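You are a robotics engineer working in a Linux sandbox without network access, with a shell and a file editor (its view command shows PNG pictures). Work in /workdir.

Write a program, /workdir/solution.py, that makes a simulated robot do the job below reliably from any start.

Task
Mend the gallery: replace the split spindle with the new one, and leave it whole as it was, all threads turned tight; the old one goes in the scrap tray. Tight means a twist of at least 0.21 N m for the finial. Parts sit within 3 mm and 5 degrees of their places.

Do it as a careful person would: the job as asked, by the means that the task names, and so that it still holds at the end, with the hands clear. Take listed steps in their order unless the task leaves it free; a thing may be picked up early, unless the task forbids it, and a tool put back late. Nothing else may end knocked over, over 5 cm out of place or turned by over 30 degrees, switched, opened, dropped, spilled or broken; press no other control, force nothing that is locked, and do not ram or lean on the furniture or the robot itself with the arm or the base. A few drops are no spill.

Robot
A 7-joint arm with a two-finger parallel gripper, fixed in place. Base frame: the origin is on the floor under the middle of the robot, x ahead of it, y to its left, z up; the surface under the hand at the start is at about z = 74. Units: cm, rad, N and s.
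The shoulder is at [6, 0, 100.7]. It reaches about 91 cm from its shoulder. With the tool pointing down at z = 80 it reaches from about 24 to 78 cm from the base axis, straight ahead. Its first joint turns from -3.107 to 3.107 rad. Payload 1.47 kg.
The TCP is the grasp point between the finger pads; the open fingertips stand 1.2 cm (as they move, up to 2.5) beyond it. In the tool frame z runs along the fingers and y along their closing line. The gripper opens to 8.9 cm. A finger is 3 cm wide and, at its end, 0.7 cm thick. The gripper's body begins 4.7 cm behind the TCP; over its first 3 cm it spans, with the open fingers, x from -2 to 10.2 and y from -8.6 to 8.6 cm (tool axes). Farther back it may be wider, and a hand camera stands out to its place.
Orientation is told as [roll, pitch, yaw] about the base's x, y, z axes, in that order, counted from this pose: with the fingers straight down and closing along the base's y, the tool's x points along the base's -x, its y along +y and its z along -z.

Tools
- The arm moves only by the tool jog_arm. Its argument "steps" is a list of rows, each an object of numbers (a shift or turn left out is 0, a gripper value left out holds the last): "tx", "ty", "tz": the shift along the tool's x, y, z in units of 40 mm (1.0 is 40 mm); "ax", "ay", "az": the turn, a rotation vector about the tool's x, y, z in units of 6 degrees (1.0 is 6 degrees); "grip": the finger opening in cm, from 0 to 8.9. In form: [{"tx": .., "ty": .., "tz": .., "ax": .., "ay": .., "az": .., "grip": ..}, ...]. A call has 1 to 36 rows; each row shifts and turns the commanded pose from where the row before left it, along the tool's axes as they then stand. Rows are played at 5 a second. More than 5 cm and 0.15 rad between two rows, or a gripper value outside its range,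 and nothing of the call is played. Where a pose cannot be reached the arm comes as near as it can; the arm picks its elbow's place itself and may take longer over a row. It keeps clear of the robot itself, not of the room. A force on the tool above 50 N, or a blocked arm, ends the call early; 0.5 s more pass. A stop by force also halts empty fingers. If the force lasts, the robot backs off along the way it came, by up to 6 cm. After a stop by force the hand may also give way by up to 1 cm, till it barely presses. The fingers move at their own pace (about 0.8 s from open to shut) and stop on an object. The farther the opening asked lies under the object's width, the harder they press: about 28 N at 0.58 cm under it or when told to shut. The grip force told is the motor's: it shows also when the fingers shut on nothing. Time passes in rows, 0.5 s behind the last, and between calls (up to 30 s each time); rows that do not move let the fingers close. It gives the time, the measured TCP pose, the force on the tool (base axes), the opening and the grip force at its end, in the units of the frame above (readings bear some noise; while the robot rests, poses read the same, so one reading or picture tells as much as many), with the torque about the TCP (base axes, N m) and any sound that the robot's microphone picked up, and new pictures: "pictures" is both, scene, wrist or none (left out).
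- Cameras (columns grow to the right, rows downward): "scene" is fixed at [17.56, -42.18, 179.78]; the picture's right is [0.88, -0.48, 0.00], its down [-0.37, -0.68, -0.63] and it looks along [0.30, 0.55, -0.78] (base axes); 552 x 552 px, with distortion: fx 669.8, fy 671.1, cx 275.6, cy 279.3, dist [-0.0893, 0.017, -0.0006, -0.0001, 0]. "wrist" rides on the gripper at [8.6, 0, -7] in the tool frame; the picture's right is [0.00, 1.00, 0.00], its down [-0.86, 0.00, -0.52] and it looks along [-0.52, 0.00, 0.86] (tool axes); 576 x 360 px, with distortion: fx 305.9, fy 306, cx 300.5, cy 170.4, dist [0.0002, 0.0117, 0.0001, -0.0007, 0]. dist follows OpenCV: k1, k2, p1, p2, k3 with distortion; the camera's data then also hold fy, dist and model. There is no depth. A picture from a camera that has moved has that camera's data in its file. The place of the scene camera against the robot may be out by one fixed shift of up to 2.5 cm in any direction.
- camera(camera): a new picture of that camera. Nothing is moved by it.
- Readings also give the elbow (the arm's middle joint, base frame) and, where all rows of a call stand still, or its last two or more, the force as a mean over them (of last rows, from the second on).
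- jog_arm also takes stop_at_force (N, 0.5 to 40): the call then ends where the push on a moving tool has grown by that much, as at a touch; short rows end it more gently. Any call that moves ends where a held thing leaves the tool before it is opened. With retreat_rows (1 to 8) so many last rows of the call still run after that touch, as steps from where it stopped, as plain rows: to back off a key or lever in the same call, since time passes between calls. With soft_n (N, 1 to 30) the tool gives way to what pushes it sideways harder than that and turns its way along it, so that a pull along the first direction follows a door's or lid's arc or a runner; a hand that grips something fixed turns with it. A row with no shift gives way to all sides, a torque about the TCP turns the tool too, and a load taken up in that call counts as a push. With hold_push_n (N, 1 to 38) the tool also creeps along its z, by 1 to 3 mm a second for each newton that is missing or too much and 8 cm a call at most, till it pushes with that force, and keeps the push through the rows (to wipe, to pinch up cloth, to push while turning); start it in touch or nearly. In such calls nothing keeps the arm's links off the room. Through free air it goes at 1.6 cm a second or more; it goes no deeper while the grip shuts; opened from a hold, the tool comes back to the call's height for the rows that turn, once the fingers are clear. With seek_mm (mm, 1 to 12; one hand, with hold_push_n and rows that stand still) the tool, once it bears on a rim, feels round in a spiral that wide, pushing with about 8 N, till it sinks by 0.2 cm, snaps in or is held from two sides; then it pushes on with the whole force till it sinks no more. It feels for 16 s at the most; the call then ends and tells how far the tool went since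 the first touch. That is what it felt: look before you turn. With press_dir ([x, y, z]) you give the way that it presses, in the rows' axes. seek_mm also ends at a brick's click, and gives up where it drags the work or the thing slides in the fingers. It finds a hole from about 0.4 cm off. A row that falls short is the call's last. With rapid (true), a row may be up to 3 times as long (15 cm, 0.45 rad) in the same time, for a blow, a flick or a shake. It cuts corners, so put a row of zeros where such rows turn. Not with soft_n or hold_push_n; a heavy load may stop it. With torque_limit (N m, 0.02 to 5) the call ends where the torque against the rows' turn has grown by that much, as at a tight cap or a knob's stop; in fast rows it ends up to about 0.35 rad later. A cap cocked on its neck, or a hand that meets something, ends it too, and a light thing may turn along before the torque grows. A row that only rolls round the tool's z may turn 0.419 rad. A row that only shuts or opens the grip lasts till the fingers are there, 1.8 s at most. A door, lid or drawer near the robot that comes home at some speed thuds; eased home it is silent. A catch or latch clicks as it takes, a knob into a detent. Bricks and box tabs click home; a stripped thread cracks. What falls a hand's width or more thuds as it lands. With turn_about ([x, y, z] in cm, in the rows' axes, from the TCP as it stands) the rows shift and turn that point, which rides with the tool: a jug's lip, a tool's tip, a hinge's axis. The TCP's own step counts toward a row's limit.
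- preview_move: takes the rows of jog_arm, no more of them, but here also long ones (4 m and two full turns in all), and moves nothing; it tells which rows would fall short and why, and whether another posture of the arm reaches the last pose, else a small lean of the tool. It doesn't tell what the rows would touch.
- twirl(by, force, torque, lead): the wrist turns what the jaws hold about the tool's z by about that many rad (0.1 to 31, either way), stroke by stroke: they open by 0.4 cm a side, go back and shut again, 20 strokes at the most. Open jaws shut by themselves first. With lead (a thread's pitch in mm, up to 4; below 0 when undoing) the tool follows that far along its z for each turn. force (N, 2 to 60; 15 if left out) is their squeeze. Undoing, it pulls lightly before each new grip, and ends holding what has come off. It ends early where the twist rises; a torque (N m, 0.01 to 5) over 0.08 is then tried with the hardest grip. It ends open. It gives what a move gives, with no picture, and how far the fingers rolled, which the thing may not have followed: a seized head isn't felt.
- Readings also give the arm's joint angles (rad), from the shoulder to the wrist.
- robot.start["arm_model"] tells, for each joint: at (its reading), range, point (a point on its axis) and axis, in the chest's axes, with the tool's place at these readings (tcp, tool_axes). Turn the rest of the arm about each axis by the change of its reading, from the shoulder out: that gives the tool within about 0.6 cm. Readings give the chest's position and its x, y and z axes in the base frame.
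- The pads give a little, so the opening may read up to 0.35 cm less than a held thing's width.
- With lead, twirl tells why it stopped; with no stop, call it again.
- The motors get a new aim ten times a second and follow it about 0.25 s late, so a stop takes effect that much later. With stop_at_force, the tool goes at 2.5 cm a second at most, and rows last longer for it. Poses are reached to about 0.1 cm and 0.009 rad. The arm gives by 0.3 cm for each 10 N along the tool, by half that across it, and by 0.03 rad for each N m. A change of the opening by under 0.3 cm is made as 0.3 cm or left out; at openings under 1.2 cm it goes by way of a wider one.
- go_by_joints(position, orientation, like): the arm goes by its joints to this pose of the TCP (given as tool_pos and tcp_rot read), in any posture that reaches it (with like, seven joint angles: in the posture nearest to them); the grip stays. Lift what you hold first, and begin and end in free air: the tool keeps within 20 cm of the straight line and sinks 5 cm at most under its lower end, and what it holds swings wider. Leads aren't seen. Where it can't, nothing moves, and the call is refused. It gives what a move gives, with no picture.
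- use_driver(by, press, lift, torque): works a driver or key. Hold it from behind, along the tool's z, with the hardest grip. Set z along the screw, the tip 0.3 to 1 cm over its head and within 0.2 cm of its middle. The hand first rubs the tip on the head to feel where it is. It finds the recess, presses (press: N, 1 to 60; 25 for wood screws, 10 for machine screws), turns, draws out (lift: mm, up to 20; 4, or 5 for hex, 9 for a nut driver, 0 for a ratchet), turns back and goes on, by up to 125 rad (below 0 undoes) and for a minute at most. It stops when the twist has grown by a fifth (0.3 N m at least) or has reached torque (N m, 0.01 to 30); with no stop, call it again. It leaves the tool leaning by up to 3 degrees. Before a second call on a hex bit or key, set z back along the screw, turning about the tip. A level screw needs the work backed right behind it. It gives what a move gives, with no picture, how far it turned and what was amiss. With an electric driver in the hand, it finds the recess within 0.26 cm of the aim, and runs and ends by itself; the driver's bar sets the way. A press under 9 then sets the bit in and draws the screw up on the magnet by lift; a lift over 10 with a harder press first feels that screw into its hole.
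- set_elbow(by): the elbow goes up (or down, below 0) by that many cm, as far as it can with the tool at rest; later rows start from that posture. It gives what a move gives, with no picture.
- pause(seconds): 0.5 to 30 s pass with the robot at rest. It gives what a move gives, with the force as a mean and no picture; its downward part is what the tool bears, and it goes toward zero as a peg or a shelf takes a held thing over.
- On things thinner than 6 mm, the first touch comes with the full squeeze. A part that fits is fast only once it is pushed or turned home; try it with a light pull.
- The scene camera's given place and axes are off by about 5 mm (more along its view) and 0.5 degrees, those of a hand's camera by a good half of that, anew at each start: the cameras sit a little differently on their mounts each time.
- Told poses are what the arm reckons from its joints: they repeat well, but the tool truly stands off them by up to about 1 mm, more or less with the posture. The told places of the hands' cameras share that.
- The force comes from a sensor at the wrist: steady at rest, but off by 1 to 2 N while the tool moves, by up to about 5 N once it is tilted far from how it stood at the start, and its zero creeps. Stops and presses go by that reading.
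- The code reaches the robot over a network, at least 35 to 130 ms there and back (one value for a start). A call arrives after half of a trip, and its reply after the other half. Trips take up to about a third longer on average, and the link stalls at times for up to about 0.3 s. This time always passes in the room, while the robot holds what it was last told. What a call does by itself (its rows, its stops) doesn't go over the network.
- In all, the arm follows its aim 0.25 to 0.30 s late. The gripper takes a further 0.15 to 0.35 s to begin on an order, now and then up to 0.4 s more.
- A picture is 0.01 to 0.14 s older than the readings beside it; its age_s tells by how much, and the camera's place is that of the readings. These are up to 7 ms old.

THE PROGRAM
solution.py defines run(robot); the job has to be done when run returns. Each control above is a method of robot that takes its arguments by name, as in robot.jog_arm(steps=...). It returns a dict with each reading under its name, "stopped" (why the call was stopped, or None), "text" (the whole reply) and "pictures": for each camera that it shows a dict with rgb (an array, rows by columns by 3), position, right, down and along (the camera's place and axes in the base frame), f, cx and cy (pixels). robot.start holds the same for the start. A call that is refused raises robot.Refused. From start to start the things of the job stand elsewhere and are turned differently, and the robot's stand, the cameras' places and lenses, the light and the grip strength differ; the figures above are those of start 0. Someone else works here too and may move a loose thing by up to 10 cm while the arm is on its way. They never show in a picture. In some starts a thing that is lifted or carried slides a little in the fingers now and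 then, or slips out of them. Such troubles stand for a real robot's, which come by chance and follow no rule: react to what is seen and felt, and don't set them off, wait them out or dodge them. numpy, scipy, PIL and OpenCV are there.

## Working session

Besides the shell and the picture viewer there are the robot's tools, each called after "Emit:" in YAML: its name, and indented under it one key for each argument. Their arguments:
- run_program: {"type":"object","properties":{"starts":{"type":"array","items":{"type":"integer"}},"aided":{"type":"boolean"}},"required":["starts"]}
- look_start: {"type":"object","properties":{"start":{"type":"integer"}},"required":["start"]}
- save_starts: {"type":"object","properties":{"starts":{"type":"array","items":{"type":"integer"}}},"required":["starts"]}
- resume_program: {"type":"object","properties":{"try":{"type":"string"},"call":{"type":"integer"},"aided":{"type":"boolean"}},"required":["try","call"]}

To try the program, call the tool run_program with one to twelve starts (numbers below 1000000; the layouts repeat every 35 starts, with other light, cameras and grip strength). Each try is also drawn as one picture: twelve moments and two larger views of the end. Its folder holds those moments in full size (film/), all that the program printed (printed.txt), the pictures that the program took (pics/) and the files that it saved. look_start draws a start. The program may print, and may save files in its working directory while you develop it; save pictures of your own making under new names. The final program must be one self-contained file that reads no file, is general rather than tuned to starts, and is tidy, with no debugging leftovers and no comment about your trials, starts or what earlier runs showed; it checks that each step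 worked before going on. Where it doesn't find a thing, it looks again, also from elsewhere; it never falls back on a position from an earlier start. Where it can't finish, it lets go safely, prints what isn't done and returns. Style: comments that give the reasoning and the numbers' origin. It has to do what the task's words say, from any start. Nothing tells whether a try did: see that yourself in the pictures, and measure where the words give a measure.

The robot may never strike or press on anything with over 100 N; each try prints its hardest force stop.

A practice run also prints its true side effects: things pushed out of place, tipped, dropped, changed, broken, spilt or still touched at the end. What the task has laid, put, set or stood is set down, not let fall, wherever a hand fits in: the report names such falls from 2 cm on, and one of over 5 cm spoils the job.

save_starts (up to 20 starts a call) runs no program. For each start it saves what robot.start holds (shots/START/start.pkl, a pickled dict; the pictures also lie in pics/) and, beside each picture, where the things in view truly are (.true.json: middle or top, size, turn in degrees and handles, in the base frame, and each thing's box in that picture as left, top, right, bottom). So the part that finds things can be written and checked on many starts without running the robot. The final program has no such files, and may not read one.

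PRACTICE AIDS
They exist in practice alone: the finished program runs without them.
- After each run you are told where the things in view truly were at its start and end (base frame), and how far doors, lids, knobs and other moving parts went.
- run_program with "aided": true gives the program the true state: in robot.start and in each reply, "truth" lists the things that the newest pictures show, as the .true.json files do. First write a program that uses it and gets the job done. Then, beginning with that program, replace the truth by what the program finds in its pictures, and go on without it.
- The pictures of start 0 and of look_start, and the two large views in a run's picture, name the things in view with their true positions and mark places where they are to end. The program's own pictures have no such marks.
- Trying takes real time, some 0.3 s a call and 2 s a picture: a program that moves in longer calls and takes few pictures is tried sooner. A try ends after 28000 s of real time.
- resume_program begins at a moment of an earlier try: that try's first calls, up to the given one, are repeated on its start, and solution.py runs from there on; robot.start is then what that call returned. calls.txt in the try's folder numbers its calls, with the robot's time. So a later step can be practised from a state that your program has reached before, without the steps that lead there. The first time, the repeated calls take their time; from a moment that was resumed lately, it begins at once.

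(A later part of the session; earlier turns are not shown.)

Emit:
run_program:
  starts: [1,23,3,4,5,6,7,8,10,11,12,13]
  aided: true

```text
start 1: the program ran to its end; ended at 1105 s after 709 calls; force stops 0; side effects: none; picture: runs/015_start1/film.png
truly, at the start (base frame, cm): spindle middle [53.0, 46.0, 78.5], turned -90.0 degrees; spindle middle [53.0, 41.0, 78.5], turned -90.0 degrees; spindle middle [53.0, 36.0, 78.5], turned -90.0 degrees; spindle middle [60.7, 53.7, 78.7], turned -83.0 degrees; spindle middle [53.0, 26.0, 78.5], turned -90.0 degrees; top rail middle [53.0, 36.0, 82.0], turned -90.0 degrees; capping middle [53.0, 36.0, 83.2], turned -90.0 degrees; finial middle [53.0, 51.0, 85.7], turned -90.0 degrees; finial middle [53.0, 21.0, 85.7], turned -90.0 degrees; split spindle middle [53.0, 31.0, 78.5], turned -90.0 degrees; scrap tray top [57.0, 6.0, 74.4], turned -90.0 degrees
truly, at the end (base frame, cm): spindle middle [53.0, 46.0, 78.5], turned -90.0 degrees; spindle middle [53.0, 41.0, 78.5], turned -90.0 degrees; spindle middle [53.0, 36.0, 78.5], turned -90.0 degrees; spindle middle [53.0, 31.0, 78.5], turned -129.0 degrees; spindle middle [53.0, 26.0, 78.5], turned -90.0 degrees; top rail middle [53.0, 35.9, 82.0], turned -90.0 degrees; capping middle [52.9, 35.9, 83.2], turned -90.0 degrees; finial middle [53.0, 51.0, 85.7], turned 24.0 degrees; finial middle [53.0, 21.0, 85.7], turned 25.0 degrees; split spindle middle [55.4, 6.0, 75.3], turned -90.0 degrees; scrap tray top [57.1, 6.0, 74.4], turned -90.0 degrees; spindle block middle [60.7, 53.7, 75.2], turned -78.0 degrees; scrap tray middle [57.1, 6.0, 75.7], turned -90.0 degrees
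SPOT scrap tray [57.02  5.71 75.86] err [ 0.02 -0.29  0.16] yaw 90.100 (-90.0, 0) agree 0.992
HAND 143 270.800 capping off [ 0.09 -0.07  0.34] tilt 0 0
HAND 241 413.500 top rail off [ 0.11 -0.02  0.58] tilt 0 0
INSERT top rail 0.420
INSERT top rail 3.990
INSERT top rail 0.410
INSERT top rail 0.390
INSERT top rail 4.120
INSERT top rail 0.400
HAND 286 483.900 top rail off [ 0.04 -0.02  0.49] tilt 6 0
INSERT top rail 2.340
INSERT top rail 2.310
HAND 308 515.200 top rail off [ 0.26 -0.06  0.49] tilt 1 1
INSERT top rail 0.380
INSERT top rail 4.100
INSERT top rail 4.080
HAND 330 544.500 top rail off [ 0.26 -0.05  0.53] tilt 7 0
INSERT top rail 2.320
HAND 338 555.200 top rail off [ 0.19 -0.03  0.4 ] tilt 4 0
HAND 339 557.600 top rail off [ 0.2  -0.08  0.47] tilt 7 0
INSERT top rail 2.260
MISHAP 340 559.000 the top rail does not go into its place [53.37 35.85 88.1 ]
HAND 345 567.000 top rail off [ 0.17 -0.04  0.39] tilt 0 1
INSERT finial 0.690
INSERT finial 0.690
cpu 9

start 23: the program ran to its end; ended at 354 s after 168 calls; force stops 0; side effects: none; picture: runs/015_start23/film.png
truly, at the start (base frame, cm): spindle middle [63.0, 41.0, 78.5], turned -90.0 degrees; spindle middle [63.0, 36.0, 78.5], turned -90.0 degrees; spindle middle [63.0, 31.0, 78.5], turned -90.0 degrees; spindle middle [67.9, 58.8, 78.7], turned -105.0 degrees; spindle middle [63.0, 21.0, 78.5], turned -90.0 degrees; top rail middle [63.0, 31.0, 82.0], turned -90.0 degrees; capping middle [63.0, 31.0, 83.2], turned -90.0 degrees; finial middle [63.0, 46.0, 85.7], turned -90.0 degrees; finial middle [63.0, 16.0, 85.7], turned -90.0 degrees; split spindle middle [63.0, 26.0, 78.5], turned -90.0 degrees; scrap tray top [67.0, 1.0, 74.4], turned -90.0 degrees
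truly, at the end (base frame, cm): spindle middle [63.0, 41.0, 78.5], turned -90.0 degrees; spindle middle [63.0, 31.0, 78.5], turned -90.0 degrees; spindle middle [67.9, 58.8, 78.7], turned -105.0 degrees; spindle middle [63.0, 21.0, 78.5], turned -90.0 degrees; top rail middle [63.0, 31.0, 82.0], turned -90.0 degrees; capping middle [63.0, 31.0, 83.2], turned -90.0 degrees; finial middle [63.0, 46.0, 86.3], turned -149.0 degrees; finial middle [52.0, 1.9, 75.9], turned -113.0 degrees; split spindle middle [63.0, 26.0, 78.5], turned -90.0 degrees; scrap tray top [67.0, 1.0, 74.4], turned -90.0 degrees; spindle block middle [67.9, 58.8, 75.2], turned -100.0 degrees; leaflet middle [94.5, 23.8, 87.3], turned -79.0 degrees
HAND 162 350.100 finial off [-0.15 -0.    0.26] tilt 0 0
MISHAP 162 350.100 the finial does not come free [63.07 45.73 88.1 ]
TEXT 166 353.800 ['stopped in row 7: the held thing left the tool; the commanded pose is now the measured one']
HAND 166 353.800 finial off [-0.29  5.96  2.38] tilt 0 0
FAILED 166 353.8 Mishap('the finial slipped out of the fingers') ['attempt', 'wrapped', 'park', 'go', 'check_grip']
cpu 4

start 3: the program ran to its end; ended at 877 s after 572 calls; force stops 0; side effects: none; picture: runs/015_start3/film.png
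truly, at the start (base frame, cm): spindle middle [48.0, 41.0, 78.5], turned -90.0 degrees; spindle middle [48.0, 36.0, 78.5], turned -90.0 degrees; spindle middle [48.0, 31.0, 78.5], turned -90.0 degrees; spindle middle [40.6, 55.4, 78.7], turned -54.0 degrees; spindle middle [48.0, 21.0, 78.5], turned -90.0 degrees; top rail middle [48.0, 31.0, 82.0], turned -90.0 degrees; capping middle [48.0, 31.0, 83.2], turned -90.0 degrees; finial middle [48.0, 46.0, 85.7], turned -90.0 degrees; finial middle [48.0, 16.0, 85.7], turned -90.0 degrees; split spindle middle [48.0, 26.0, 78.5], turned -90.0 degrees; scrap tray top [52.0, 1.0, 74.4], turned -90.0 degrees; scrap tray middle [52.0, 1.0, 75.7], turned -90.0 degrees
truly, at the end (base frame, cm): spindle middle [48.0, 41.0, 78.5], turned -90.0 degrees; spindle middle [48.0, 36.0, 78.5], turned -90.0 degrees; spindle middle [48.0, 31.0, 78.5], turned -90.0 degrees; spindle middle [48.0, 26.0, 78.5], turned -112.0 degrees; spindle middle [48.0, 21.0, 78.5], turned -90.0 degrees; top rail middle [48.0, 31.1, 82.0], turned -90.0 degrees; capping middle [48.0, 31.0, 83.2], turned -90.0 degrees; finial middle [48.0, 46.0, 85.7], turned 27.0 degrees; finial middle [48.0, 16.0, 85.7], turned 26.0 degrees; split spindle middle [51.3, 1.1, 75.3], turned -90.0 degrees; scrap tray top [52.1, 1.0, 74.4], turned -90.0 degrees; spindle block middle [40.6, 55.4, 75.2], turned -49.0 degrees; leaflet middle [73.6, 43.3, 87.3], turned -95.0 degrees; scrap tray middle [52.1, 1.0, 75.7], turned -90.0 degrees
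SPOT scrap tray [52.03  0.73 75.78] err [ 0.03 -0.27  0.08] yaw 90.000 (-90.0, 0) agree 0.986
HAND 186 327.300 split spindle off [-0.1  -0.01  0.1 ] tilt 57 60
HAND 445 691.000 finial off [ 0.04 -0.04 -0.31] tilt 0 0
INSERT finial -0.370
HAND 455 704.800 finial off [-0.03  0.13 -0.55] tilt 0 0
cpu 8

start 4: the program ran to its end; ended at 933 s after 579 calls; force stops 0; side effects: none; picture: runs/015_start4/film.png
truly, at the start (base frame, cm): spindle middle [53.0, 36.0, 78.5], turned -90.0 degrees; spindle middle [53.0, 31.0, 78.5], turned -90.0 degrees; spindle middle [53.0, 26.0, 78.5], turned -90.0 degrees; spindle middle [46.8, 54.2, 78.7], turned -55.0 degrees; spindle middle [53.0, 16.0, 78.5], turned -90.0 degrees; top rail middle [53.0, 26.0, 82.0], turned -90.0 degrees; capping middle [53.0, 26.0, 83.2], turned -90.0 degrees; finial middle [53.0, 41.0, 85.7], turned -90.0 degrees; finial middle [53.0, 11.0, 85.7], turned -90.0 degrees; split spindle middle [53.0, 21.0, 78.5], turned -90.0 degrees; scrap tray top [57.0, -4.0, 74.4], turned -90.0 degrees
truly, at the end (base frame, cm): spindle middle [53.0, 36.0, 78.5], turned -90.0 degrees; spindle middle [53.0, 31.0, 78.5], turned -90.0 degrees; spindle middle [53.0, 26.0, 78.5], turned -90.0 degrees; spindle middle [53.0, 21.0, 78.5], turned -108.0 degrees; spindle middle [53.0, 16.0, 78.5], turned -90.0 degrees; top rail middle [53.0, 25.9, 82.0], turned -90.0 degrees; capping middle [53.1, 26.0, 83.2], turned -90.0 degrees; finial middle [53.0, 41.0, 85.7], turned 41.0 degrees; finial middle [53.0, 11.0, 85.7], turned 54.0 degrees; split spindle middle [56.1, -3.6, 75.3], turned -92.0 degrees; scrap tray top [57.1, -4.0, 74.4], turned -90.0 degrees; spindle block middle [46.8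, 54.2, 75.2], turned -50.0 degrees; scrap tray middle [57.1, -4.0, 75.7], turned -90.0 degrees
SPOT scrap tray [57.07 -4.25 75.79] err [ 0.07 -0.25  0.09] yaw 90.200 (-90.0, 0) agree 0.992
HAND 122 237.200 finial off [-0.05 -0.05  0.03] tilt 4 0
HAND 186 343.600 split spindle off [-0.27  0.07  0.09] tilt 56 60
INSERT finial 0.560
HAND 534 878.300 finial off [-0.04 -0.05  0.23] tilt 0 0
cpu 8

start 5: the program ran to its end; ended at 337 s after 164 calls; force stops 1, the hardest at 62 N; side effects: none; picture: runs/015_start5/film.png
truly, at the start (base frame, cm): spindle middle [58.0, 46.0, 78.5], turned -90.0 degrees; spindle middle [58.0, 41.0, 78.5], turned -90.0 degrees; spindle middle [58.0, 36.0, 78.5], turned -90.0 degrees; spindle middle [60.5, 61.8, 78.7], turned -100.0 degrees; spindle middle [58.0, 26.0, 78.5], turned -90.0 degrees; top rail middle [58.0, 36.0, 82.0], turned -90.0 degrees; capping middle [58.0, 36.0, 83.2], turned -90.0 degrees; finial middle [58.0, 51.0, 85.7], turned -90.0 degrees; finial middle [58.0, 21.0, 85.7], turned -90.0 degrees; split spindle middle [58.0, 31.0, 78.5], turned -90.0 degrees; scrap tray top [62.0, 6.0, 74.4], turned -90.0 degrees
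truly, at the end (base frame, cm): spindle middle [58.0, 46.0, 78.5], turned -90.0 degrees; spindle middle [58.0, 41.0, 78.5], turned -90.0 degrees; spindle middle [58.0, 36.0, 78.5], turned -90.0 degrees; spindle middle [60.5, 61.8, 78.7], turned -100.0 degrees; spindle middle [58.0, 26.0, 78.5], turned -90.0 degrees; top rail middle [58.0, 36.0, 82.0], turned -90.0 degrees; capping middle [58.0, 36.0, 83.2], turned -90.0 degrees; finial middle [58.0, 51.0, 86.3], turned 109.0 degrees; finial middle [46.8, 7.1, 75.9], turned -117.0 degrees; split spindle middle [58.0, 31.0, 78.5], turned -90.0 degrees; scrap tray top [62.0, 6.0, 74.4], turned -90.0 degrees; spindle block middle [60.5, 61.8, 75.2], turned -95.0 degrees; leaflet middle [90.2, 27.7, 87.3], turned -81.0 degrees
HAND 84 154.100 finial off [ 0.09  0.01 -0.23] tilt 0 0
MISHAP 157 332.500 the finial does not come free [58.07 50.75 87.53]
TEXT 161 335.600 ['stops so far: 1, the hardest at 62 N', 'stopped in row 6: the force on the tool passed its limit at 62 N (the readings are from after the stop); the commanded pose is now the measured one']
HAND 161 335.600 finial off [-0.01  0.    1.72] tilt 0 3
TEXT 162 336.700 ['stops so far: 1, the hardest at 62 N', 'stopped in row 2: the held thing left the tool; the commanded pose is now the measured one']
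HAND 162 336.700 finial off [-1.51  0.1   4.86] tilt 0 3
FAILED 162 336.7 Mishap('the hand met something on its way') ['do', 'attempt', 'wrapped', 'park', 'go']
cpu 4

start 6: the program ran to its end; ended at 501 s after 305 calls; force stops 0; side effects: none; picture: runs/015_start6/film.png
truly, at the start (base frame, cm): spindle middle [53.0, 46.0, 78.5], turned -90.0 degrees; spindle middle [53.0, 41.0, 78.5], turned -90.0 degrees; spindle middle [53.0, 36.0, 78.5], turned -90.0 degrees; spindle middle [62.6, 56.3, 78.7], turned -75.0 degrees; spindle middle [53.0, 26.0, 78.5], turned -90.0 degrees; top rail middle [53.0, 36.0, 82.0], turned -90.0 degrees; capping middle [53.0, 36.0, 83.2], turned -90.0 degrees; finial middle [53.0, 51.0, 85.7], turned -90.0 degrees; finial middle [53.0, 21.0, 85.7], turned -90.0 degrees; split spindle middle [53.0, 31.0, 78.5], turned -90.0 degrees; scrap tray top [57.0, 6.0, 74.4], turned -90.0 degrees; scrap tray middle [57.0, 6.0, 75.7], turned -90.0 degrees
truly, at the end (base frame, cm): spindle middle [53.0, 36.0, 78.5], turned -90.0 degrees; spindle middle [53.0, 31.0, 78.5], turned -121.0 degrees; spindle middle [53.0, 26.0, 78.5], turned -90.0 degrees; top rail middle [43.0, 30.0, 74.6], turned -90.0 degrees; capping middle [34.9, 30.0, 74.6], turned -90.0 degrees; finial middle [42.0, 6.9, 75.9], turned -116.0 degrees; split spindle middle [56.1, 6.0, 75.3], turned -90.0 degrees; scrap tray top [57.1, 6.0, 74.4], turned -90.0 degrees; scrap tray middle [57.1, 6.0, 75.7], turned -90.0 degrees; leaflet middle [82.5, 26.0, 87.3], turned -100.0 degrees
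HAND 29 48.000 finial off [-0.01  0.02  0.54] tilt 0 0
HAND 63 116.900 finial off [-0.08 -0.03  0.34] tilt 0 0
HAND 84 150.500 finial off [-0.03  0.01  0.54] tilt 0 0
HAND 139 252.200 capping off [ 0.02 -0.05  0.49] tilt 0 0
HAND 157 279.300 top rail off [ 0.03 -0.04  0.48] tilt 0 0
HAND 181 315.600 split spindle off [ 0.16 -0.03  0.46] tilt 0 0
HAND 207 350.100 new spindle off [-0.22  0.04  0.41] tilt 0 0
SPOT top rail [42.94 30.55 75.08] err [-0.06  0.55  0.48] yaw -89.700 (-90.0, 0) agree 1.000
SPOT top rail [42.95 30.53 75.08] err [-0.05  0.53  0.48] yaw -89.700 (-90.0, 0) agree 1.000
SPOT top rail [42.97 30.53 75.08] err [-0.03  0.53  0.48] yaw -89.700 (-90.0, 0) agree 1.000
SPOT top rail [42.96 30.48 75.08] err [-0.04  0.48  0.48] yaw -89.700 (-90.0, 0) agree 1.000
MISHAP 246 410.300 the top rail does not stay where it was seen [42.93 30.05 82.67]
SPOT top rail [42.94 30.47 75.08] err [-0.06  0.47  0.48] yaw -89.700 (-90.0, 0) agree 0.996
SPOT top rail [42.94 30.56 75.08] err [-0.06  0.56  0.48] yaw -89.700 (-90.0, 0) agree 1.000
SPOT top rail [42.96 30.46 75.08] err [-0.04  0.46  0.48] yaw -89.700 (-90.0, 0) agree 1.000
SPOT top rail [42.98 30.5  75.08] err [-0.02  0.5   0.48] yaw -89.700 (-90.0, 0) agree 1.000
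MISHAP 273 455.100 the top rail does not stay where it was seen [42.93 30.02 82.65]
SPOT top rail [42.96 30.51 75.08] err [-0.04  0.51  0.48] yaw -89.700 (-90.0, 0) agree 1.000
SPOT top rail [42.96 30.51 75.08] err [-0.04  0.51  0.48] yaw -89.700 (-90.0, 0) agree 1.000
SPOT top rail [42.95 30.53 75.08] err [-0.05  0.53  0.48] yaw -89.700 (-90.0, 0) agree 1.000
SPOT top rail [42.98 30.5  75.08] err [-0.02  0.5   0.48] yaw -89.700 (-90.0, 0) agree 1.000
MISHAP 300 499.900 the top rail does not stay where it was seen [42.99 30.04 82.64]
FAILED 303 501.1 Stuck('no') ['run', 'run', 'do', 'attempt']
cpu 7

start 7: the program ran to its end; ended at 981 s after 606 calls; force stops 0; side effects: none; picture: runs/015_start7/film.png
truly, at the start (base frame, cm): spindle middle [73.5, -1.4, 78.5], turned -135.0 degrees; spindle middle [70.0, -4.9, 78.5], turned -135.0 degrees; spindle middle [66.5, -8.5, 78.5], turned -135.0 degrees; spindle middle [86.0, 15.0, 78.7], turned -105.0 degrees; spindle middle [59.4, -15.5, 78.5], turned -135.0 degrees; top rail middle [66.5, -8.5, 82.0], turned -135.0 degrees; capping middle [66.5, -8.5, 83.2], turned -135.0 degrees; finial middle [77.1, 2.1, 85.7], turned -135.0 degrees; finial middle [55.9, -19.1, 85.7], turned -135.0 degrees; split spindle middle [62.9, -12.0, 78.5], turned -135.0 degrees; scrap tray top [48.1, -32.5, 74.4], turned -135.0 degrees; scrap tray middle [48.1, -32.5, 75.7], turned -135.0 degrees
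truly, at the end (base frame, cm): spindle middle [73.5, -1.4, 78.5], turned -135.0 degrees; spindle middle [70.0, -5.0, 78.5], turned -135.0 degrees; spindle middle [66.5, -8.5, 78.5], turned -135.0 degrees; spindle middle [62.9, -12.0, 78.5], turned -161.0 degrees; spindle middle [59.4, -15.5, 78.5], turned -135.0 degrees; top rail middle [66.4, -8.5, 82.0], turned -135.0 degrees; capping middle [66.5, -8.5, 83.2], turned -135.0 degrees; finial middle [77.1, 2.1, 86.3], turned 138.0 degrees; finial middle [55.9, -19.1, 85.7], turned -30.0 degrees; split spindle middle [47.0, -31.4, 75.3], turned -135.0 degrees; scrap tray top [48.1, -32.6, 74.4], turned -135.0 degrees; spindle block middle [86.0, 15.2, 75.2], turned -99.0 degrees; scrap tray middle [48.1, -32.6, 75.7], turned -135.0 degrees
INSERT finial 0.620
HAND 401 742.200 finial off [0.08 0.03 0.26] tilt 0 0
INSERT finial 0.660
cpu 8

start 8: the program ran to its end; ended at 909 s after 582 calls; force stops 0; side effects: none; picture: runs/015_start8/film.png
truly, at the start (base frame, cm): spindle middle [58.0, 41.0, 78.5], turned -90.0 degrees; spindle middle [58.0, 36.0, 78.5], turned -90.0 degrees; spindle middle [58.0, 31.0, 78.5], turned -90.0 degrees; spindle middle [53.8, 58.3, 78.7], turned -71.0 degrees; spindle middle [58.0, 21.0, 78.5], turned -90.0 degrees; top rail middle [58.0, 31.0, 82.0], turned -90.0 degrees; capping middle [58.0, 31.0, 83.2], turned -90.0 degrees; finial middle [58.0, 46.0, 85.7], turned -90.0 degrees; finial middle [58.0, 16.0, 85.7], turned -90.0 degrees; split spindle middle [58.0, 26.0, 78.5], turned -90.0 degrees; scrap tray top [62.0, 1.0, 74.4], turned -90.0 degrees
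truly, at the end (base frame, cm): spindle middle [58.0, 41.0, 78.5], turned -90.0 degrees; spindle middle [58.0, 36.0, 78.5], turned -90.0 degrees; spindle middle [58.0, 31.0, 78.5], turned -90.0 degrees; spindle middle [58.0, 26.0, 78.5], turned -122.0 degrees; spindle middle [58.0, 21.0, 78.5], turned -90.0 degrees; capping middle [58.0, 31.0, 83.2], turned -90.0 degrees; finial middle [58.0, 46.0, 85.7], turned 93.0 degrees; finial middle [58.0, 16.0, 85.7], turned 26.0 degrees; split spindle middle [60.4, 0.9, 75.3], turned -90.0 degrees; scrap tray top [62.1, 1.0, 74.4], turned -90.0 degrees; spindle block middle [53.8, 58.3, 75.2], turned -66.0 degrees; scrap tray middle [62.1, 1.0, 75.7], turned -90.0 degrees
HAND 64 121.100 finial off [ 0.05 -0.02  0.07] tilt 3 0
INSERT finial 0.690
HAND 460 717.200 finial off [-0.11 -0.06  0.36] tilt 0 0
HAND 551 873.800 finial off [ 0.1  -0.01  0.41] tilt 0 0
cpu 8

start 10: the program ran to its end; ended at 639 s after 395 calls; force stops 0; side effects: none; picture: runs/015_start10/film.png
truly, at the start (base frame, cm): spindle middle [59.4, -15.5, 78.5], turned -135.0 degrees; spindle middle [55.9, -19.1, 78.5], turned -135.0 degrees; spindle middle [52.3, -22.6, 78.5], turned -135.0 degrees; spindle middle [63.5, 3.9, 78.7], turned -170.0 degrees; spindle middle [45.3, -29.7, 78.5], turned -135.0 degrees; top rail middle [52.3, -22.6, 82.0], turned -135.0 degrees; capping middle [52.3, -22.6, 83.2], turned -135.0 degrees; finial middle [62.9, -12.0, 85.7], turned -135.0 degrees; finial middle [41.7, -33.2, 85.7], turned -135.0 degrees; split spindle middle [48.8, -26.2, 78.5], turned -135.0 degrees; scrap tray middle [34.0, -46.7, 75.7], turned -135.0 degrees; leaflet middle [77.9, -37.6, 87.3], turned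 -144.0 degrees
truly, at the end (base frame, cm): capping middle [35.4, -14.1, 74.6], turned -135.0 degrees; finial middle [55.8, -2.0, 75.9], turned -136.0 degrees; finial middle [24.0, -35.4, 75.9], turned -164.0 degrees; spindle block middle [63.5, 3.9, 75.2], turned -165.0 degrees
SPOT scrap tray [ 33.74 -46.73  75.82] err [-0.26 -0.03  0.12] yaw 45.100 (-135.0, 0) agree 0.963
SPOT capping [ 35.03 -14.2   74.67] err [-0.37 -0.1   0.07] yaw -135.400 (-135.0, 0) agree 1.000
MISHAP 294 491.000 the capping is not to be seen on the table [ 74.96  14.12 101.66]
SPOT capping [ 35.02 -14.21  74.67] err [-0.38 -0.11  0.07] yaw -135.300 (-135.0, 0) agree 0.983
MISHAP 342 564.300 the capping is not to be seen on the table [ 74.95  14.13 101.7 ]
SPOT capping [ 35.02 -14.19  74.67] err [-0.38 -0.09  0.07] yaw -135.300 (-135.0, 0) agree 1.000
MISHAP 390 637.200 the capping is not to be seen on the table [ 74.95  14.2  101.75]
FAILED 393 638.8 Stuck('no') ['run', 'run', 'do', 'attempt']
cpu 15

start 11: the program ran to its end; ended at 229 s after 123 calls; force stops 0; side effects: none; picture: runs/015_start11/film.png
truly, at the start (base frame, cm): spindle middle [48.0, 46.0, 78.5], turned -90.0 degrees; spindle middle [48.0, 41.0, 78.5], turned -90.0 degrees; spindle middle [48.0, 36.0, 78.5], turned -90.0 degrees; spindle middle [57.6, 64.0, 78.7], turned -96.0 degrees; spindle middle [48.0, 26.0, 78.5], turned -90.0 degrees; top rail middle [48.0, 36.0, 82.0], turned -90.0 degrees; capping middle [48.0, 36.0, 83.2], turned -90.0 degrees; finial middle [48.0, 51.0, 85.7], turned -90.0 degrees; finial middle [48.0, 21.0, 85.7], turned -90.0 degrees; split spindle middle [48.0, 31.0, 78.5], turned -90.0 degrees; scrap tray top [52.0, 6.0, 74.4], turned -90.0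 degrees; scrap tray middle [52.0, 6.0, 75.7], turned -90.0 degrees
truly, at the end (base frame, cm): spindle middle [48.0, 46.0, 78.5], turned -90.0 degrees; spindle middle [48.0, 41.0, 78.5], turned -90.0 degrees; spindle middle [48.0, 36.0, 78.5], turned -90.0 degrees; spindle middle [57.6, 64.0, 78.7], turned -96.0 degrees; spindle middle [48.0, 26.0, 78.5], turned -90.0 degrees; top rail middle [48.0, 36.0, 82.0], turned -90.0 degrees; capping middle [48.0, 36.0, 83.2], turned -90.0 degrees; finial middle [48.0, 51.0, 86.3], turned 81.0 degrees; finial middle [36.9, 6.8, 75.9], turned -115.0 degrees; split spindle middle [48.0, 31.0, 78.5], turned -90.0 degrees; scrap tray top [52.0, 6.0, 74.4], turned -90.0 degrees; spindle block middle [57.6, 64.0, 75.2], turned -91.0 degrees; leaflet middle [83.9, 38.2, 87.3], turned -81.0 degrees
SPOT scrap tray [51.79  5.64 75.86] err [-0.21 -0.36  0.16] yaw 89.700 (-90.0, 0) agree 0.939
MISHAP 117 225.300 the finial does not come free [47.83 50.96 88.  ]
TEXT 121 229.000 ['stopped in row 8: the held thing left the tool; the commanded pose is now the measured one']
HAND 121 229.000 finial off [-3.48  1.23  2.3 ] tilt 0 0
FAILED 121 229.0 Mishap('the finial slipped out of the fingers') ['attempt', 'wrapped', 'park', 'go', 'check_grip']
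cpu 3

start 12: the program ran to its end; ended at 919 s after 587 calls; force stops 0; side effects: none; picture: runs/015_start12/film.png
truly, at the start (base frame, cm): spindle middle [63.0, 31.0, 78.5], turned -90.0 degrees; spindle middle [63.0, 26.0, 78.5], turned -90.0 degrees; spindle middle [63.0, 21.0, 78.5], turned -90.0 degrees; spindle middle [61.7, 52.0, 78.7], turned -96.0 degrees; spindle middle [63.0, 11.0, 78.5], turned -90.0 degrees; top rail middle [63.0, 21.0, 82.0], turned -90.0 degrees; capping middle [63.0, 21.0, 83.2], turned -90.0 degrees; finial middle [63.0, 36.0, 85.7], turned -90.0 degrees; finial middle [63.0, 6.0, 85.7], turned -90.0 degrees; split spindle middle [63.0, 16.0, 78.5], turned -90.0 degrees; scrap tray top [67.0, -9.0, 74.4], turned -90.0 degrees
truly, at the end (base frame, cm): spindle middle [63.0, 31.0, 78.5], turned -90.0 degrees; spindle middle [63.0, 26.0, 78.5], turned -90.0 degrees; spindle middle [63.0, 21.0, 78.5], turned -90.0 degrees; spindle middle [63.0, 16.0, 78.5], turned -139.0 degrees; spindle middle [63.0, 11.0, 78.5], turned -90.0 degrees; top rail middle [63.0, 21.0, 82.0], turned -90.0 degrees; capping middle [63.0, 21.0, 83.2], turned -90.0 degrees; finial middle [63.0, 36.0, 85.7], turned 33.0 degrees; finial middle [63.0, 6.0, 85.7], turned 34.0 degrees; split spindle middle [65.4, -9.0, 75.3], turned -90.0 degrees; scrap tray top [67.0, -9.0, 74.4], turned -90.0 degrees; spindle block middle [61.7, 52.0, 75.2], turned -91.0 degrees; scrap tray middle [67.0, -9.0, 75.7], turned -90.0 degrees
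HAND 71 134.800 finial off [-0.09  0.05 -0.3 ] tilt 0 0
INSERT new spindle 1.470
INSERT new spindle 1.590
cpu 8

start 13: the program ran to its end; ended at 331 s after 160 calls; force stops 0; side effects: none; picture: runs/015_start13/film.png
truly, at the start (base frame, cm): spindle middle [58.0, 46.0, 78.5], turned -90.0 degrees; spindle middle [58.0, 41.0, 78.5], turned -90.0 degrees; spindle middle [58.0, 36.0, 78.5], turned -90.0 degrees; spindle middle [46.8, 50.7, 78.7], turned -111.0 degrees; spindle middle [58.0, 26.0, 78.5], turned -90.0 degrees; top rail middle [58.0, 36.0, 82.0], turned -90.0 degrees; capping middle [58.0, 36.0, 83.2], turned -90.0 degrees; finial middle [58.0, 51.0, 85.7], turned -90.0 degrees; finial middle [58.0, 21.0, 85.7], turned -90.0 degrees; split spindle middle [58.0, 31.0, 78.5], turned -90.0 degrees; scrap tray top [62.0, 6.0, 74.4], turned -90.0 degrees; scrap tray middle [62.0, 6.0, 75.7], turned -90.0 degrees
truly, at the end (base frame, cm): spindle middle [58.0, 46.0, 78.5], turned -90.0 degrees; spindle middle [58.0, 41.0, 78.5], turned -90.0 degrees; spindle middle [58.0, 36.0, 78.5], turned -90.0 degrees; spindle middle [46.8, 50.7, 78.7], turned -111.0 degrees; spindle middle [58.0, 26.0, 78.5], turned -90.0 degrees; top rail middle [58.0, 36.0, 82.0], turned -90.0 degrees; capping middle [58.0, 36.0, 83.2], turned -90.0 degrees; finial middle [58.0, 51.0, 86.3], turned 133.0 degrees; finial middle [46.9, 5.1, 75.9], turned -121.0 degrees; split spindle middle [58.0, 31.0, 78.5], turned -90.0 degrees; spindle block middle [46.8, 50.7, 75.2], turned -106.0 degrees; leaflet middle [91.6, 28.8, 87.3], turned -101.0 degrees
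HAND 154 328.000 finial off [-0.27 -0.    0.83] tilt 0 0
MISHAP 154 328.000 the finial does not come free [58.12 50.67 88.67]
TEXT 158 330.700 ['stopped in row 3: the held thing left the tool; the commanded pose is now the measured one']
HAND 158 330.700 finial off [-2.04  0.45  3.23] tilt 0 0
FAILED 158 330.7 Mishap('the finial slipped out of the fingers') ['attempt', 'wrapped', 'park', 'go', 'check_grip']
cpu 4
```

```bash
cd /workdir/runs; grep -H GALLERY 015_*/log.txt | cut -c1-120; for s in 23 5 11 13; do echo == $s; grep -E "NOTE (undo|pull)" 015_start$s/log.txt | tail -7; done; sed -n '/NOTE undo 5.25/,$p' 015_start23/log.txt | head -40 | cut -c1-200
```

```text
015_start1/log.txt:GALLERY [53.08 35.93 74.11] -90.080 mount [ 0.08 -0.18  0.02] [-0.21  0.15 -0.01] [np.float64(0.89), 
015_start10/log.txt:GALLERY [ 52.28 -22.68  74.07] -135.040 mount [-0.28 -0.05  0.55] [0.15 0.07 0.1 ] [np.float64(1.0),
015_start11/log.txt:GALLERY [47.85 35.86 74.11] -89.970 mount [ 0.16 -0.08  0.18] [0.17 0.24 0.17] [np.float64(1.0), np.
015_start12/log.txt:GALLERY [62.97 20.99 74.01] -89.970 mount [ 0.11  0.16 -0.16] [-0.13  0.24  0.19] [np.float64(0.97),
015_start13/log.txt:GALLERY [58.04 35.98 74.03] -90.090 mount [ 0.11 -0.2   0.04] [ 0.04  0.09 -0.07] [np.float64(0.96),
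015_start23/log.txt:GALLERY [62.99 31.01 73.96] -89.920 mount [ 0.01 -0.06 -0.3 ] [-0.17  0.17  0.22] [np.float64(0.99),
015_start3/log.txt:GALLERY [48.02 30.95 74.03] -89.980 mount [-0.06 -0.   -0.15] [-0.45 -0.03 -0.05] [np.float64(0.99), 
015_start4/log.txt:GALLERY [53.02 25.96 74.04] -89.920 mount [-0.08  0.24 -0.23] [-0.23  0.05  0.14] [np.float64(0.99), 
015_start5/log.txt:GALLERY [57.98 36.06 73.71] -90.120 mount [-0.02  0.03 -0.43] [-0.48  0.2  -0.07] [np.float64(0.96), 
015_start6/log.txt:GALLERY [52.97 35.99 74.48] -89.870 mount [-0.14 -0.14  0.21] [0.02 0.33 0.08] [np.float64(0.99), np.
015_start7/log.txt:GALLERY [66.47 -8.46 74.14] -135.050 mount [-0.14 -0.11  0.51] [-0.14  0.15  0.05] [np.float64(0.96),
015_start8/log.txt:GALLERY [58.02 30.93 74.09] -90.050 mount [-0.09  0.18  0.16] [-0.05  0.26 -0.11] [np.float64(0.99), 
== 23
NOTE undo 4.902 ([63.0, 46.0, 86.2], -134.0, 0)
NOTE undo 5.252 ([63.0, 46.0, 86.3], -7.0, 0)
NOTE pull 2.400 ([63.0, 46.0, 86.3], -7.0, 0)
NOTE undo 5.602 ([63.0, 46.0, 86.3], 119.0, 0)
NOTE pull 2.400 ([63.0, 46.0, 86.3], 119.0, 0)
NOTE undo 5.952 ([63.0, 46.0, 86.3], -114.0, 0)
NOTE pull 1.300 ([63.0, 46.0, 86.3], -114.0, 0)
== 5
NOTE undo 4.202 ([58.0, 51.0, 86.2], -14.0, 0)
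NOTE undo 4.552 ([58.0, 51.0, 86.2], 112.0, 0)
NOTE undo 4.902 ([58.0, 51.0, 86.2], -122.0, 0)
NOTE undo 5.252 ([58.0, 51.0, 86.3], 4.0, 0)
NOTE pull 4.000 ([58.0, 51.0, 86.3], 4.0, 0)
NOTE undo 5.602 ([58.0, 51.0, 86.3], 131.0, 0)
NOTE pull 1.900 ([58.0, 51.0, 86.3], 131.0, 0)
== 11
NOTE undo 1.592 ([48.0, 51.0, 85.9], 118.0, 0)
NOTE undo 2.387 ([48.0, 51.0, 86.0], 41.0, 0)
NOTE undo 3.183 ([48.0, 51.0, 86.1], -36.0, 0)
NOTE undo 3.979 ([48.0, 51.0, 86.1], -113.0, 0)
NOTE undo 4.775 ([48.0, 51.0, 86.2], 170.0, 0)
NOTE undo 5.570 ([48.0, 51.0, 86.3], 93.0, 0)
NOTE pull 1.700 ([48.0, 51.0, 86.3], 93.0, 0)
== 13
NOTE undo 4.202 ([58.0, 51.0, 86.2], -20.0, 0)
NOTE undo 4.552 ([58.0, 51.0, 86.2], 106.0, 0)
NOTE undo 4.902 ([58.0, 51.0, 86.2], -127.0, 0)
NOTE undo 5.252 ([58.0, 51.0, 86.3], -1.0, 0)
NOTE pull 2.200 ([58.0, 51.0, 86.3], -1.0, 0)
NOTE undo 5.602 ([58.0, 51.0, 86.3], 125.0, 0)
NOTE pull 1.800 ([58.0, 51.0, 86.3], 126.0, 0)
NOTE undo 5.252 ([63.0, 46.0, 86.3], -7.0, 0)
  #140 jog_arm 3  312.300 [63.05, 45.72, 87.86] F [-1.0, 1.7, 1.9] M [0.1, 0.19, -0.02] gap 2.730 28.000 q [0.2, 1.2, 1.0, 0.9, -0.6, 1.2, -1.0] 
  #141 jog_arm 1  313.100 [63.05, 45.72, 87.86] F [0.1, 2.5, -0.2] M [0.1, 0.18, -0.02] gap 2.730 27.800 q [0.2, 1.2, 1.0, 0.9, -0.6, 1.2, -1.0] 
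  #142 jog_arm 3  314.400 [63.05, 45.72, 87.86] F [0.0, 2.4, -0.5] M [0.08, 0.21, -0.04] gap 2.730 27.600 q [0.2, 1.2, 1.0, 0.9, -0.6, 1.2, -1.0] 
  #143 jog_arm 1  315.300 [63.05, 45.72, 87.86] F [-0.5, 2.1, 2.0] M [0.04, 0.2, -0.03] gap 2.730 28.000 q [0.2, 1.2, 1.0, 0.9, -0.6, 1.2, -1.0] 
NOTE pull 2.400 ([63.0, 46.0, 86.3], -7.0, 0)
  #144 jog_arm 1  316.700 [63.12, 45.65, 87.76] F [0.4, -1.0, 0.4] M [0.12, 0.06, 0.0] gap 3.690 0.000 q [0.2, 1.2, 1.0, 0.9, -0.6, 1.2, -1.0] 
  #145 jog_arm 17  320.900 [62.67, 46.21, 87.71] F [0.7, -0.4, 0.1] M [0.04, 0.11, 0.0] gap 3.690 0.000 q [0.6, 1.0, 0.3, 0.9, -0.7, 1.2, 1.4] 
  #146 jog_arm 1  322.300 [62.74, 46.13, 87.76] F [0.6, -0.3, 0.4] M [0.04, 0.08, 0.0] gap 2.760 27.700 q [0.6, 1.0, 0.3, 0.9, -0.7, 1.2, 1.4] 
  #147 jog_arm 17  326.400 [63.01, 45.79, 87.82] F [-0.9, 0.9, 0.3] M [0.14, 0.16, 0.02] gap 2.760 28.100 q [0.2, 1.2, 1.0, 0.9, -0.6, 1.2, -1.0] 
NOTE undo 5.602 ([63.0, 46.0, 86.3], 119.0, 0)
  #148 jog_arm 3  327.600 [63.01, 45.79, 87.82] F [-1.2, 1.3, 0.6] M [0.09, 0.08, 0.0] gap 2.760 27.600 q [0.2, 1.2, 1.0, 0.9, -0.6, 1.2, -1.0] 
  #149 jog_arm 1  328.500 [63.01, 45.79, 87.82] F [-0.6, 1.6, -1.6] M [0.15, 0.05, -0.01] gap 2.760 27.700 q [0.2, 1.2, 1.0, 0.9, -0.6, 1.2, -1.0] 
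  #150 jog_arm 3  329.700 [63.01, 45.79, 87.82] F [-0.5, 1.8, -1.8] M [0.13, 0.07, 0.0] gap 2.760 27.400 q [0.2, 1.2, 1.0, 0.9, -0.6, 1.2, -1.0] 
  #151 jog_arm 1  330.600 [63.01, 45.79, 87.82] F [-1.3, 1.2, 0.5] M [0.1, 0.08, -0.01] gap 2.760 27.600 q [0.2, 1.2, 1.0, 0.9, -0.6, 1.2, -1.0] 
NOTE pull 2.400 ([63.0, 46.0, 86.3], 119.0, 0)
  #152 jog_arm 1  331.800 [63.12, 45.72, 87.82] F [0.3, -0.7, 0.5] M [0.08, 0.03, 0.0] gap 3.690 0.100 q [0.2, 1.2, 1.0, 0.9, -0.6, 1.2, -1.0] 
  #153 jog_arm 17  336.000 [62.7, 46.17, 87.79] F [0.2, -0.7, -0.1] M [0.1, 0.02, 0.02] gap 3.690 0.000 q [0.6, 1.0, 0.3, 0.9, -0.7, 1.2, 1.4] 
  #154 jog_arm 1  337.300 [62.7, 46.14, 87.84] F [-0.7, -1.7, 0.4] M [0.03, 0.06, 0.0] gap 2.760 27.800 q [0.6, 1.0, 0.3, 0.9, -0.7, 1.2, 1.4] 
  #155 jog_arm 17  341.300 [63.04, 45.77, 87.92] F [-1.8, 0.3, 0.7] M [0.1, 0.02, 0.01] gap 2.760 27.700 q [0.2, 1.2, 1.0, 0.9, -0.6, 1.2, -1.0] 
NOTE undo 5.952 ([63.0, 46.0, 86.3], -114.0, 0)
  #156 jog_arm 3  342.500 [63.04, 45.78, 87.93] F [-2.3, -0.1, 0.7] M [0.15, -0.04, 0.0] gap 2.760 27.900 q [0.2, 1.2, 1.0, 0.9, -0.6, 1.2, -1.0] 
  #157 jog_arm 1  343.400 [63.04, 45.78, 87.93] F [-1.7, 0.4, -0.8] M [0.17, -0.06, 0.01] gap 2.760 28.000 q [0.2, 1.2, 1.0, 0.9, -0.6, 1.2, -1.0] 
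  #158 jog_arm 3  344.700 [63.04, 45.78, 87.93] F [-1.7, 0.5, -0.6] M [0.17, -0.06, 0.01] gap 2.760 28.100 q [0.2, 1.2, 1.0, 0.9, -0.6, 1.2, -1.0] 
  #159 jog_arm 1  345.500 [63.04, 45.78, 87.93] F [-2.1, 0.3, 0.3] M [0.16, -0.04, 0.0] gap 2.760 27.900 q [0.2, 1.2, 1.0, 0.9, -0.6, 1.2, -1.0] 
NOTE pull 1.300 ([63.0, 46.0, 86.3], -114.0, 0)
> lift 159 345.500
  #160 jog_arm 4 {'stop_at_force': 8} 346.800 [63.04, 45.78, 87.93] F [-1.0, 0.8, 0.5] M [0.1, 0.1, -0.01] gap 2.760 27.400 q [0.2, 1.2, 1.0, 0.9, -0.6, 1.2, -1.0] ["stopped in row 3: the force on the
  #161 jog_arm 4 {'stop_at_force': 14} 348.300 [63.04, 45.77, 87.94] F [-0.1, 1.6, 0.2] M [0.08, 0.21, -0.02] gap 2.760 28.200 q [0.2, 1.2, 1.0, 0.9, -0.6, 1.2, -1.0] ["stopped in row 4: the force on 
  #162 jog_arm 4 {'stop_at_force': 20} 350.100 [63.07, 45.73, 88.1] F [0.8, 1.4, -1.8] M [0.04, 0.17, -0.02] gap 2.760 28.200 q [0.2, 1.2, 1.0, 0.9, -0.6, 1.2, -1.0] ["stopped in row 4: the force on t
HAND 162 350.100 finial off [-0.15 -0.    0.26] tilt 0 0
NOTE mishap the finial does not come free ([63.0, 46.0, 86.3], -114.0, 0)
MISHAP 162 350.100 the finial does not come free [63.07 45.73 88.1 ]
  #163 jog_arm 3  351.400 [63.06, 45.72, 88.1] F [1.4, 0.2, 0.2] M [0.05, 0.21, 0.0] gap 2.760 28.300 q [0.2, 1.2, 1.0, 0.9, -0.6, 1.2, -1.0] 
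  #164 picture v009__note
  #165 picture v010__note
TRUTH [('spindle', [63.0, 41.0, 78.5], -90.0, 0), ('spindle', [63.0, 36.0, 78.5], -90.0, 0), ('spindle', [63.0, 31.0, 78.5], -90.0, 0), ('spindle', [67.9, 58.8, 78.7], -105.0, 0), ('spindle', [63.0, 2
> park 165 351.400
  #166 jog_arm 17  353.800 [57.01, 46.7, 90.14] F [0.5, -0.7, 0.4] M [0.07, 0.07, 0.03] gap 0.000 22.600 q [0.1, 0.8, 0.9, 1.4, -0.6, 0.8, -0.3] ['stopped in row 7: the held thing left the tool; the c
TEXT 166 353.800 ['stopped in row 7: the held thing left the tool; the commanded pose is now the measured one']
```

```bash
cd /workdir/runs; for s in 3 4 7 8 12 1; do echo == $s; sed -n '/> screw_on/,$p' 015_start$s/log.txt | grep -E "NOTE (screw|insert|rubs|twist)|> tighten" | python3 -c "
import sys,re
out=[]
for l in sys.stdin:
    w=l.split()
    if w[0]=='>': out.append('\n  T:'); continue
    m=re.findall(r'[-\d.]+',l)
    if w[1]=='twist': out.append(f'{float(m[0]):.2f}@{m[4][:-2]}')
    elif w[1]=='screw': out.append(f's{float(m[0]):.2f}/{m[3]}')
    else: out.append(f'\n {w[1]} {m[0]} {m[1:4]} {m[5]}')
print(' '.join(out))"; done
```

```text
== 3

 insert 0.040 ['48.0', '16.0', '86.3'] 0 s0.80/86.3 s1.59/86.2 s2.39/86.1 s3.18/86.0 s3.98/85.9 s4.78/85.9 s5.57/85.8 s5.99/85.7 
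  T: 0.01@42 0.06@41 0.08@39 0.07@38 0.08@36 0.12@34 0.11@33 0.19@32 0.14@31 0.13@31 0.09@31 0.11@31 0.05@31 0.13@31 0.04@31 0.06@31 0.06@31 0.08@31 0.12@31 0.11@31 0.17@30 0.15@29 0.24@28 0.15@27 0.16@27 0.10@27 0.14@27 0.18@27 0.17@27 0.12@27 0.13@27 0.06@27 -0.05@27 0.04@27 0.04@27 0.16@27 0.16@27 0.14@27 0.22@26 0.10@26 
 insert -0.370 ['48.0', '46.0', '86.3'] 0 s0.80/86.3 s1.59/86.2 s2.39/86.1 s3.18/86.0 s3.98/85.9 s4.78/85.9 s5.57/85.8 s5.98/85.7 
  T: 0.04@44 0.03@43 0.04@41 0.04@40 0.13@38 0.06@37 0.06@35 0.12@34 0.18@33 0.10@32 0.07@32 0.05@32 0.07@32 0.02@32 -0.01@32 0.03@32 -0.06@32 0.07@32 0.05@32 0.07@32 0.06@31 0.07@30 0.09@29 0.27@28 0.12@28 0.19@28 0.18@28 0.06@28 0.12@28 0.05@28 0.03@28 0.03@28 0.06@28 0.06@28 -0.02@28 0.12@28 0.03@27 0.16@27 0.22@27 0.19@27
== 4

 insert 0.560 ['53.0', '10.9', '86.9'] 1 
 insert -0.010 ['53.0', '11.0', '86.3'] 0 s0.80/86.3 s1.59/86.2 s2.39/86.1 s3.18/86.0 s3.98/85.9 s4.78/85.9 s5.57/85.8 s5.96/85.7 
  T: 0.07@68 0.09@66 -0.08@64 -0.03@63 0.15@62 0.13@62 0.10@62 0.03@62 0.06@62 -0.04@62 0.12@62 0.17@61 0.22@60 0.18@59 0.12@58 0.19@57 0.17@56 0.21@56 0.18@56 0.18@56 0.08@56 0.08@55 0.06@55 0.05@55 0.04@55 -0.02@55 -0.02@55 0.05@55 -0.02@55 0.12@55 0.16@55 0.22@55 0.19@55 0.14@55 0.17@55 0.11@55 0.12@54 0.10@54 0.05@54 0.05@54 
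 insert 0.030 ['53.0', '41.0', '86.3'] 0 s0.80/86.3 s1.59/86.2 s2.39/86.1 s3.18/86.0 s3.98/85.9 s4.78/85.9 s5.57/85.8 s5.97/85.7 
  T: 0.02@56 0.00@55 0.04@53 0.02@52 0.06@50 0.10@49 0.14@47 0.16@46 0.18@45 0.13@44 0.16@44 0.12@43 0.23@43 0.13@43 0.10@43 0.05@43 0.06@43 0.09@43 0.04@43 0.04@43 -0.10@43 0.00@43 0.05@43 0.06@43 0.12@42 0.19@42 0.16@42 0.13@42 0.15@42 0.06@42 0.09@42 0.05@42 0.03@42 0.03@42 0.01@42 -0.03@42 -0.01@42 0.00@42 0.06@42 0.13@42
== 7

 insert 0.620 ['55.9', '-19.2', '87.0'] 1 
 insert 0.020 ['55.9', '-19.1', '86.3'] 0 s0.80/86.3 s1.59/86.2 s2.39/86.1 s3.18/86.0 s3.98/85.9 s4.78/85.9 s5.57/85.8 s5.99/85.7 
  T: 0.04@-29 0.15@-29 0.28@-29 0.28@-29 0.12@-29 0.09@-29 0.06@-29 0.18@-29 0.03@-29 0.10@-29 -0.01@-29 -0.01@-29 0.05@-29 0.03@-29 0.21@-29 0.24@-29 0.25@-29 0.29@-30 0.23@-30 0.13@-30 0.12@-30 0.11@-30 0.02@-30 0.11@-30 0.02@-30 0.01@-30 0.05@-30 0.00@-30 0.03@-30 0.07@-30 0.13@-30 0.22@-30 0.21@-30 0.23@-30 0.18@-30 0.16@-30 0.09@-30 0.17@-30 0.09@-30 0.06@-30 
 insert 0.660 ['77.1', '2.0', '87.0'] 0 
 insert 0.000 ['77.1', '2.1', '86.3'] 0 s0.35/86.3 
  T: -0.01@-154 0.03@-156 0.04@-157 0.01@-159 0.02@-161 0.00@-162 0.03@-164 -0.01@-166 0.00@-167 0.01@-169 0.00@-170 0.02@-172 0.01@-174 -0.01@-176 0.00@-177 -0.01@-179 -0.02@179 0.00@178 0.00@176 -0.01@174 -0.02@172 -0.01@171 -0.02@169 -0.02@167 -0.02@166 -0.02@164 0.00@162 -0.01@160 -0.01@159 -0.04@157 -0.01@155 -0.01@153 -0.03@152 0.00@150 -0.02@148 -0.01@147 -0.02@145 0.00@143 -0.01@142 0.00@140
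== 8

 insert -0.030 ['58.0', '16.0', '86.3'] 0 s0.80/86.3 s1.59/86.2 s2.39/86.1 s3.18/86.0 s3.98/85.9 s4.78/85.9 s5.57/85.8 s5.98/85.7 
  T: 0.12@42 0.11@41 0.01@39 -0.03@37 0.17@36 0.11@34 0.12@33 0.16@33 0.17@33 0.18@33 0.05@33 0.05@33 0.09@33 0.01@33 0.11@33 0.22@33 0.17@32 0.21@31 0.22@30 0.24@29 0.22@28 0.25@27 0.25@27 0.19@27 0.20@27 0.10@27 0.14@27 0.17@26 0.13@26 0.01@26 0.08@26 0.07@26 0.07@26 0.16@26 0.11@26 0.23@26 0.25@26 0.22@26 0.18@26 0.15@26 
 insert 0.690 ['58.2', '45.9', '87.1'] 0 
 insert 0.190 ['57.9', '46.0', '86.6'] 1 s0.80/86.6 s1.59/86.3 s2.39/86.2 s3.18/86.1 s3.98/86.0 s4.78/85.9 s5.57/85.9 s6.37/85.8 s6.85/85.7 
  T: -0.03@114 0.11@112 0.09@111 0.10@109 0.03@107 0.04@106 0.18@104 0.17@103 0.10@101 0.07@100 0.14@99 0.20@98 0.10@98 0.08@98 0.06@98 0.02@98 0.03@98 0.03@98 0.02@98 0.00@98 0.03@98 0.07@98 0.13@98 0.20@97 0.20@96 0.22@95 0.20@94 0.12@94 0.12@94 0.11@94 0.13@94 0.08@94 0.07@94 0.01@93 0.03@93 0.01@93 -0.02@93 0.08@93 0.14@93 0.23@93
== 12

 insert 0.020 ['63.0', '6.0', '86.3'] 0 s0.80/86.3 s1.59/86.2 s2.39/86.1 s3.18/86.0 s3.98/85.9 s4.78/85.9 s5.57/85.8 s5.95/85.7 
  T: -0.01@64 0.05@64 -0.11@64 0.07@64 -0.07@64 -0.03@63 0.02@62 0.03@61 0.20@60 0.15@59 0.16@57 0.01@56 0.00@55 0.00@53 0.05@51 0.07@49 0.12@48 0.10@46 0.10@44 0.14@43 0.17@41 0.17@40 0.19@38 0.21@37 0.21@35 0.21@34 0.17@34 0.16@34 0.21@34 0.11@34 0.18@34 0.08@34 0.08@34 0.03@34 0.03@34 0.00@34 0.01@34 0.13@34 0.17@34 0.23@34 
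 insert 0.040 ['63.0', '36.0', '86.3'] 0 s0.80/86.3 s1.59/86.2 s2.39/86.1 s3.18/86.0 s3.98/85.9 s4.78/85.9 s5.57/85.8 s5.99/85.7 
  T: 0.07@52 0.11@51 0.12@49 0.10@47 0.05@45 0.10@44 0.08@42 0.11@41 0.19@39 0.15@38 0.12@36 0.19@36 0.15@36 0.18@36 0.11@36 0.08@36 0.08@36 0.05@36 0.04@36 -0.04@36 0.03@36 0.07@36 0.16@36 0.15@36 0.16@35 0.18@34 0.18@33 0.15@33 0.20@33 0.18@33 0.19@33 0.13@33 0.09@33 0.03@33 0.06@33 -0.06@33 0.03@33 0.06@33 0.09@33 0.16@33
== 1

 insert 0.690 ['53.2', '21.0', '87.1'] 0 
 insert 0.000 ['53.0', '21.0', '86.3'] 0 s0.80/86.3 s1.59/86.2 s2.39/86.1 s3.18/86.0 s3.98/85.9 s4.78/85.9 s5.57/85.8 s6.00/85.7 
  T: 0.11@40 0.08@38 0.13@37 0.04@35 0.03@33 0.06@32 0.23@31 0.24@30 0.26@29 0.27@27 0.27@26 0.20@26 0.27@26 0.13@26 0.16@26 0.15@26 0.08@26 0.05@26 0.14@26 0.00@26 0.06@26 0.06@26 0.04@26 0.21@26 0.23@26 0.16@25 0.21@25 0.23@25 0.15@25 -0.01@25 0.12@25 0.15@25 0.06@25 0.11@25 0.05@25 0.05@25 0.02@25 0.07@25 0.16@25 0.18@25 
 insert 0.690 ['53.2', '51.0', '87.0'] 0 
 insert 0.030 ['53.0', '51.0', '86.3'] 0 s0.80/86.3 s1.59/86.2 s2.39/86.1 s3.18/86.0 s3.98/85.9 s4.78/85.9 s5.57/85.8 s6.02/85.7 
  T: 0.00@46 0.06@45 0.11@43 0.11@41 0.00@40 0.12@38 0.00@36 0.14@35 0.17@34 0.12@33 0.15@33 0.05@33 0.08@33 -0.01@33 0.01@33 0.08@33 0.04@33 0.09@33 0.17@32 0.11@31 0.16@30 0.19@29 0.12@28 0.23@27 0.19@25 0.19@25 0.15@25 0.19@25 0.12@25 0.16@24 0.10@24 0.11@24 0.14@24 0.01@24 0.01@24 -0.01@24 0.04@24 0.04@24 0.13@24 0.18@24
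```

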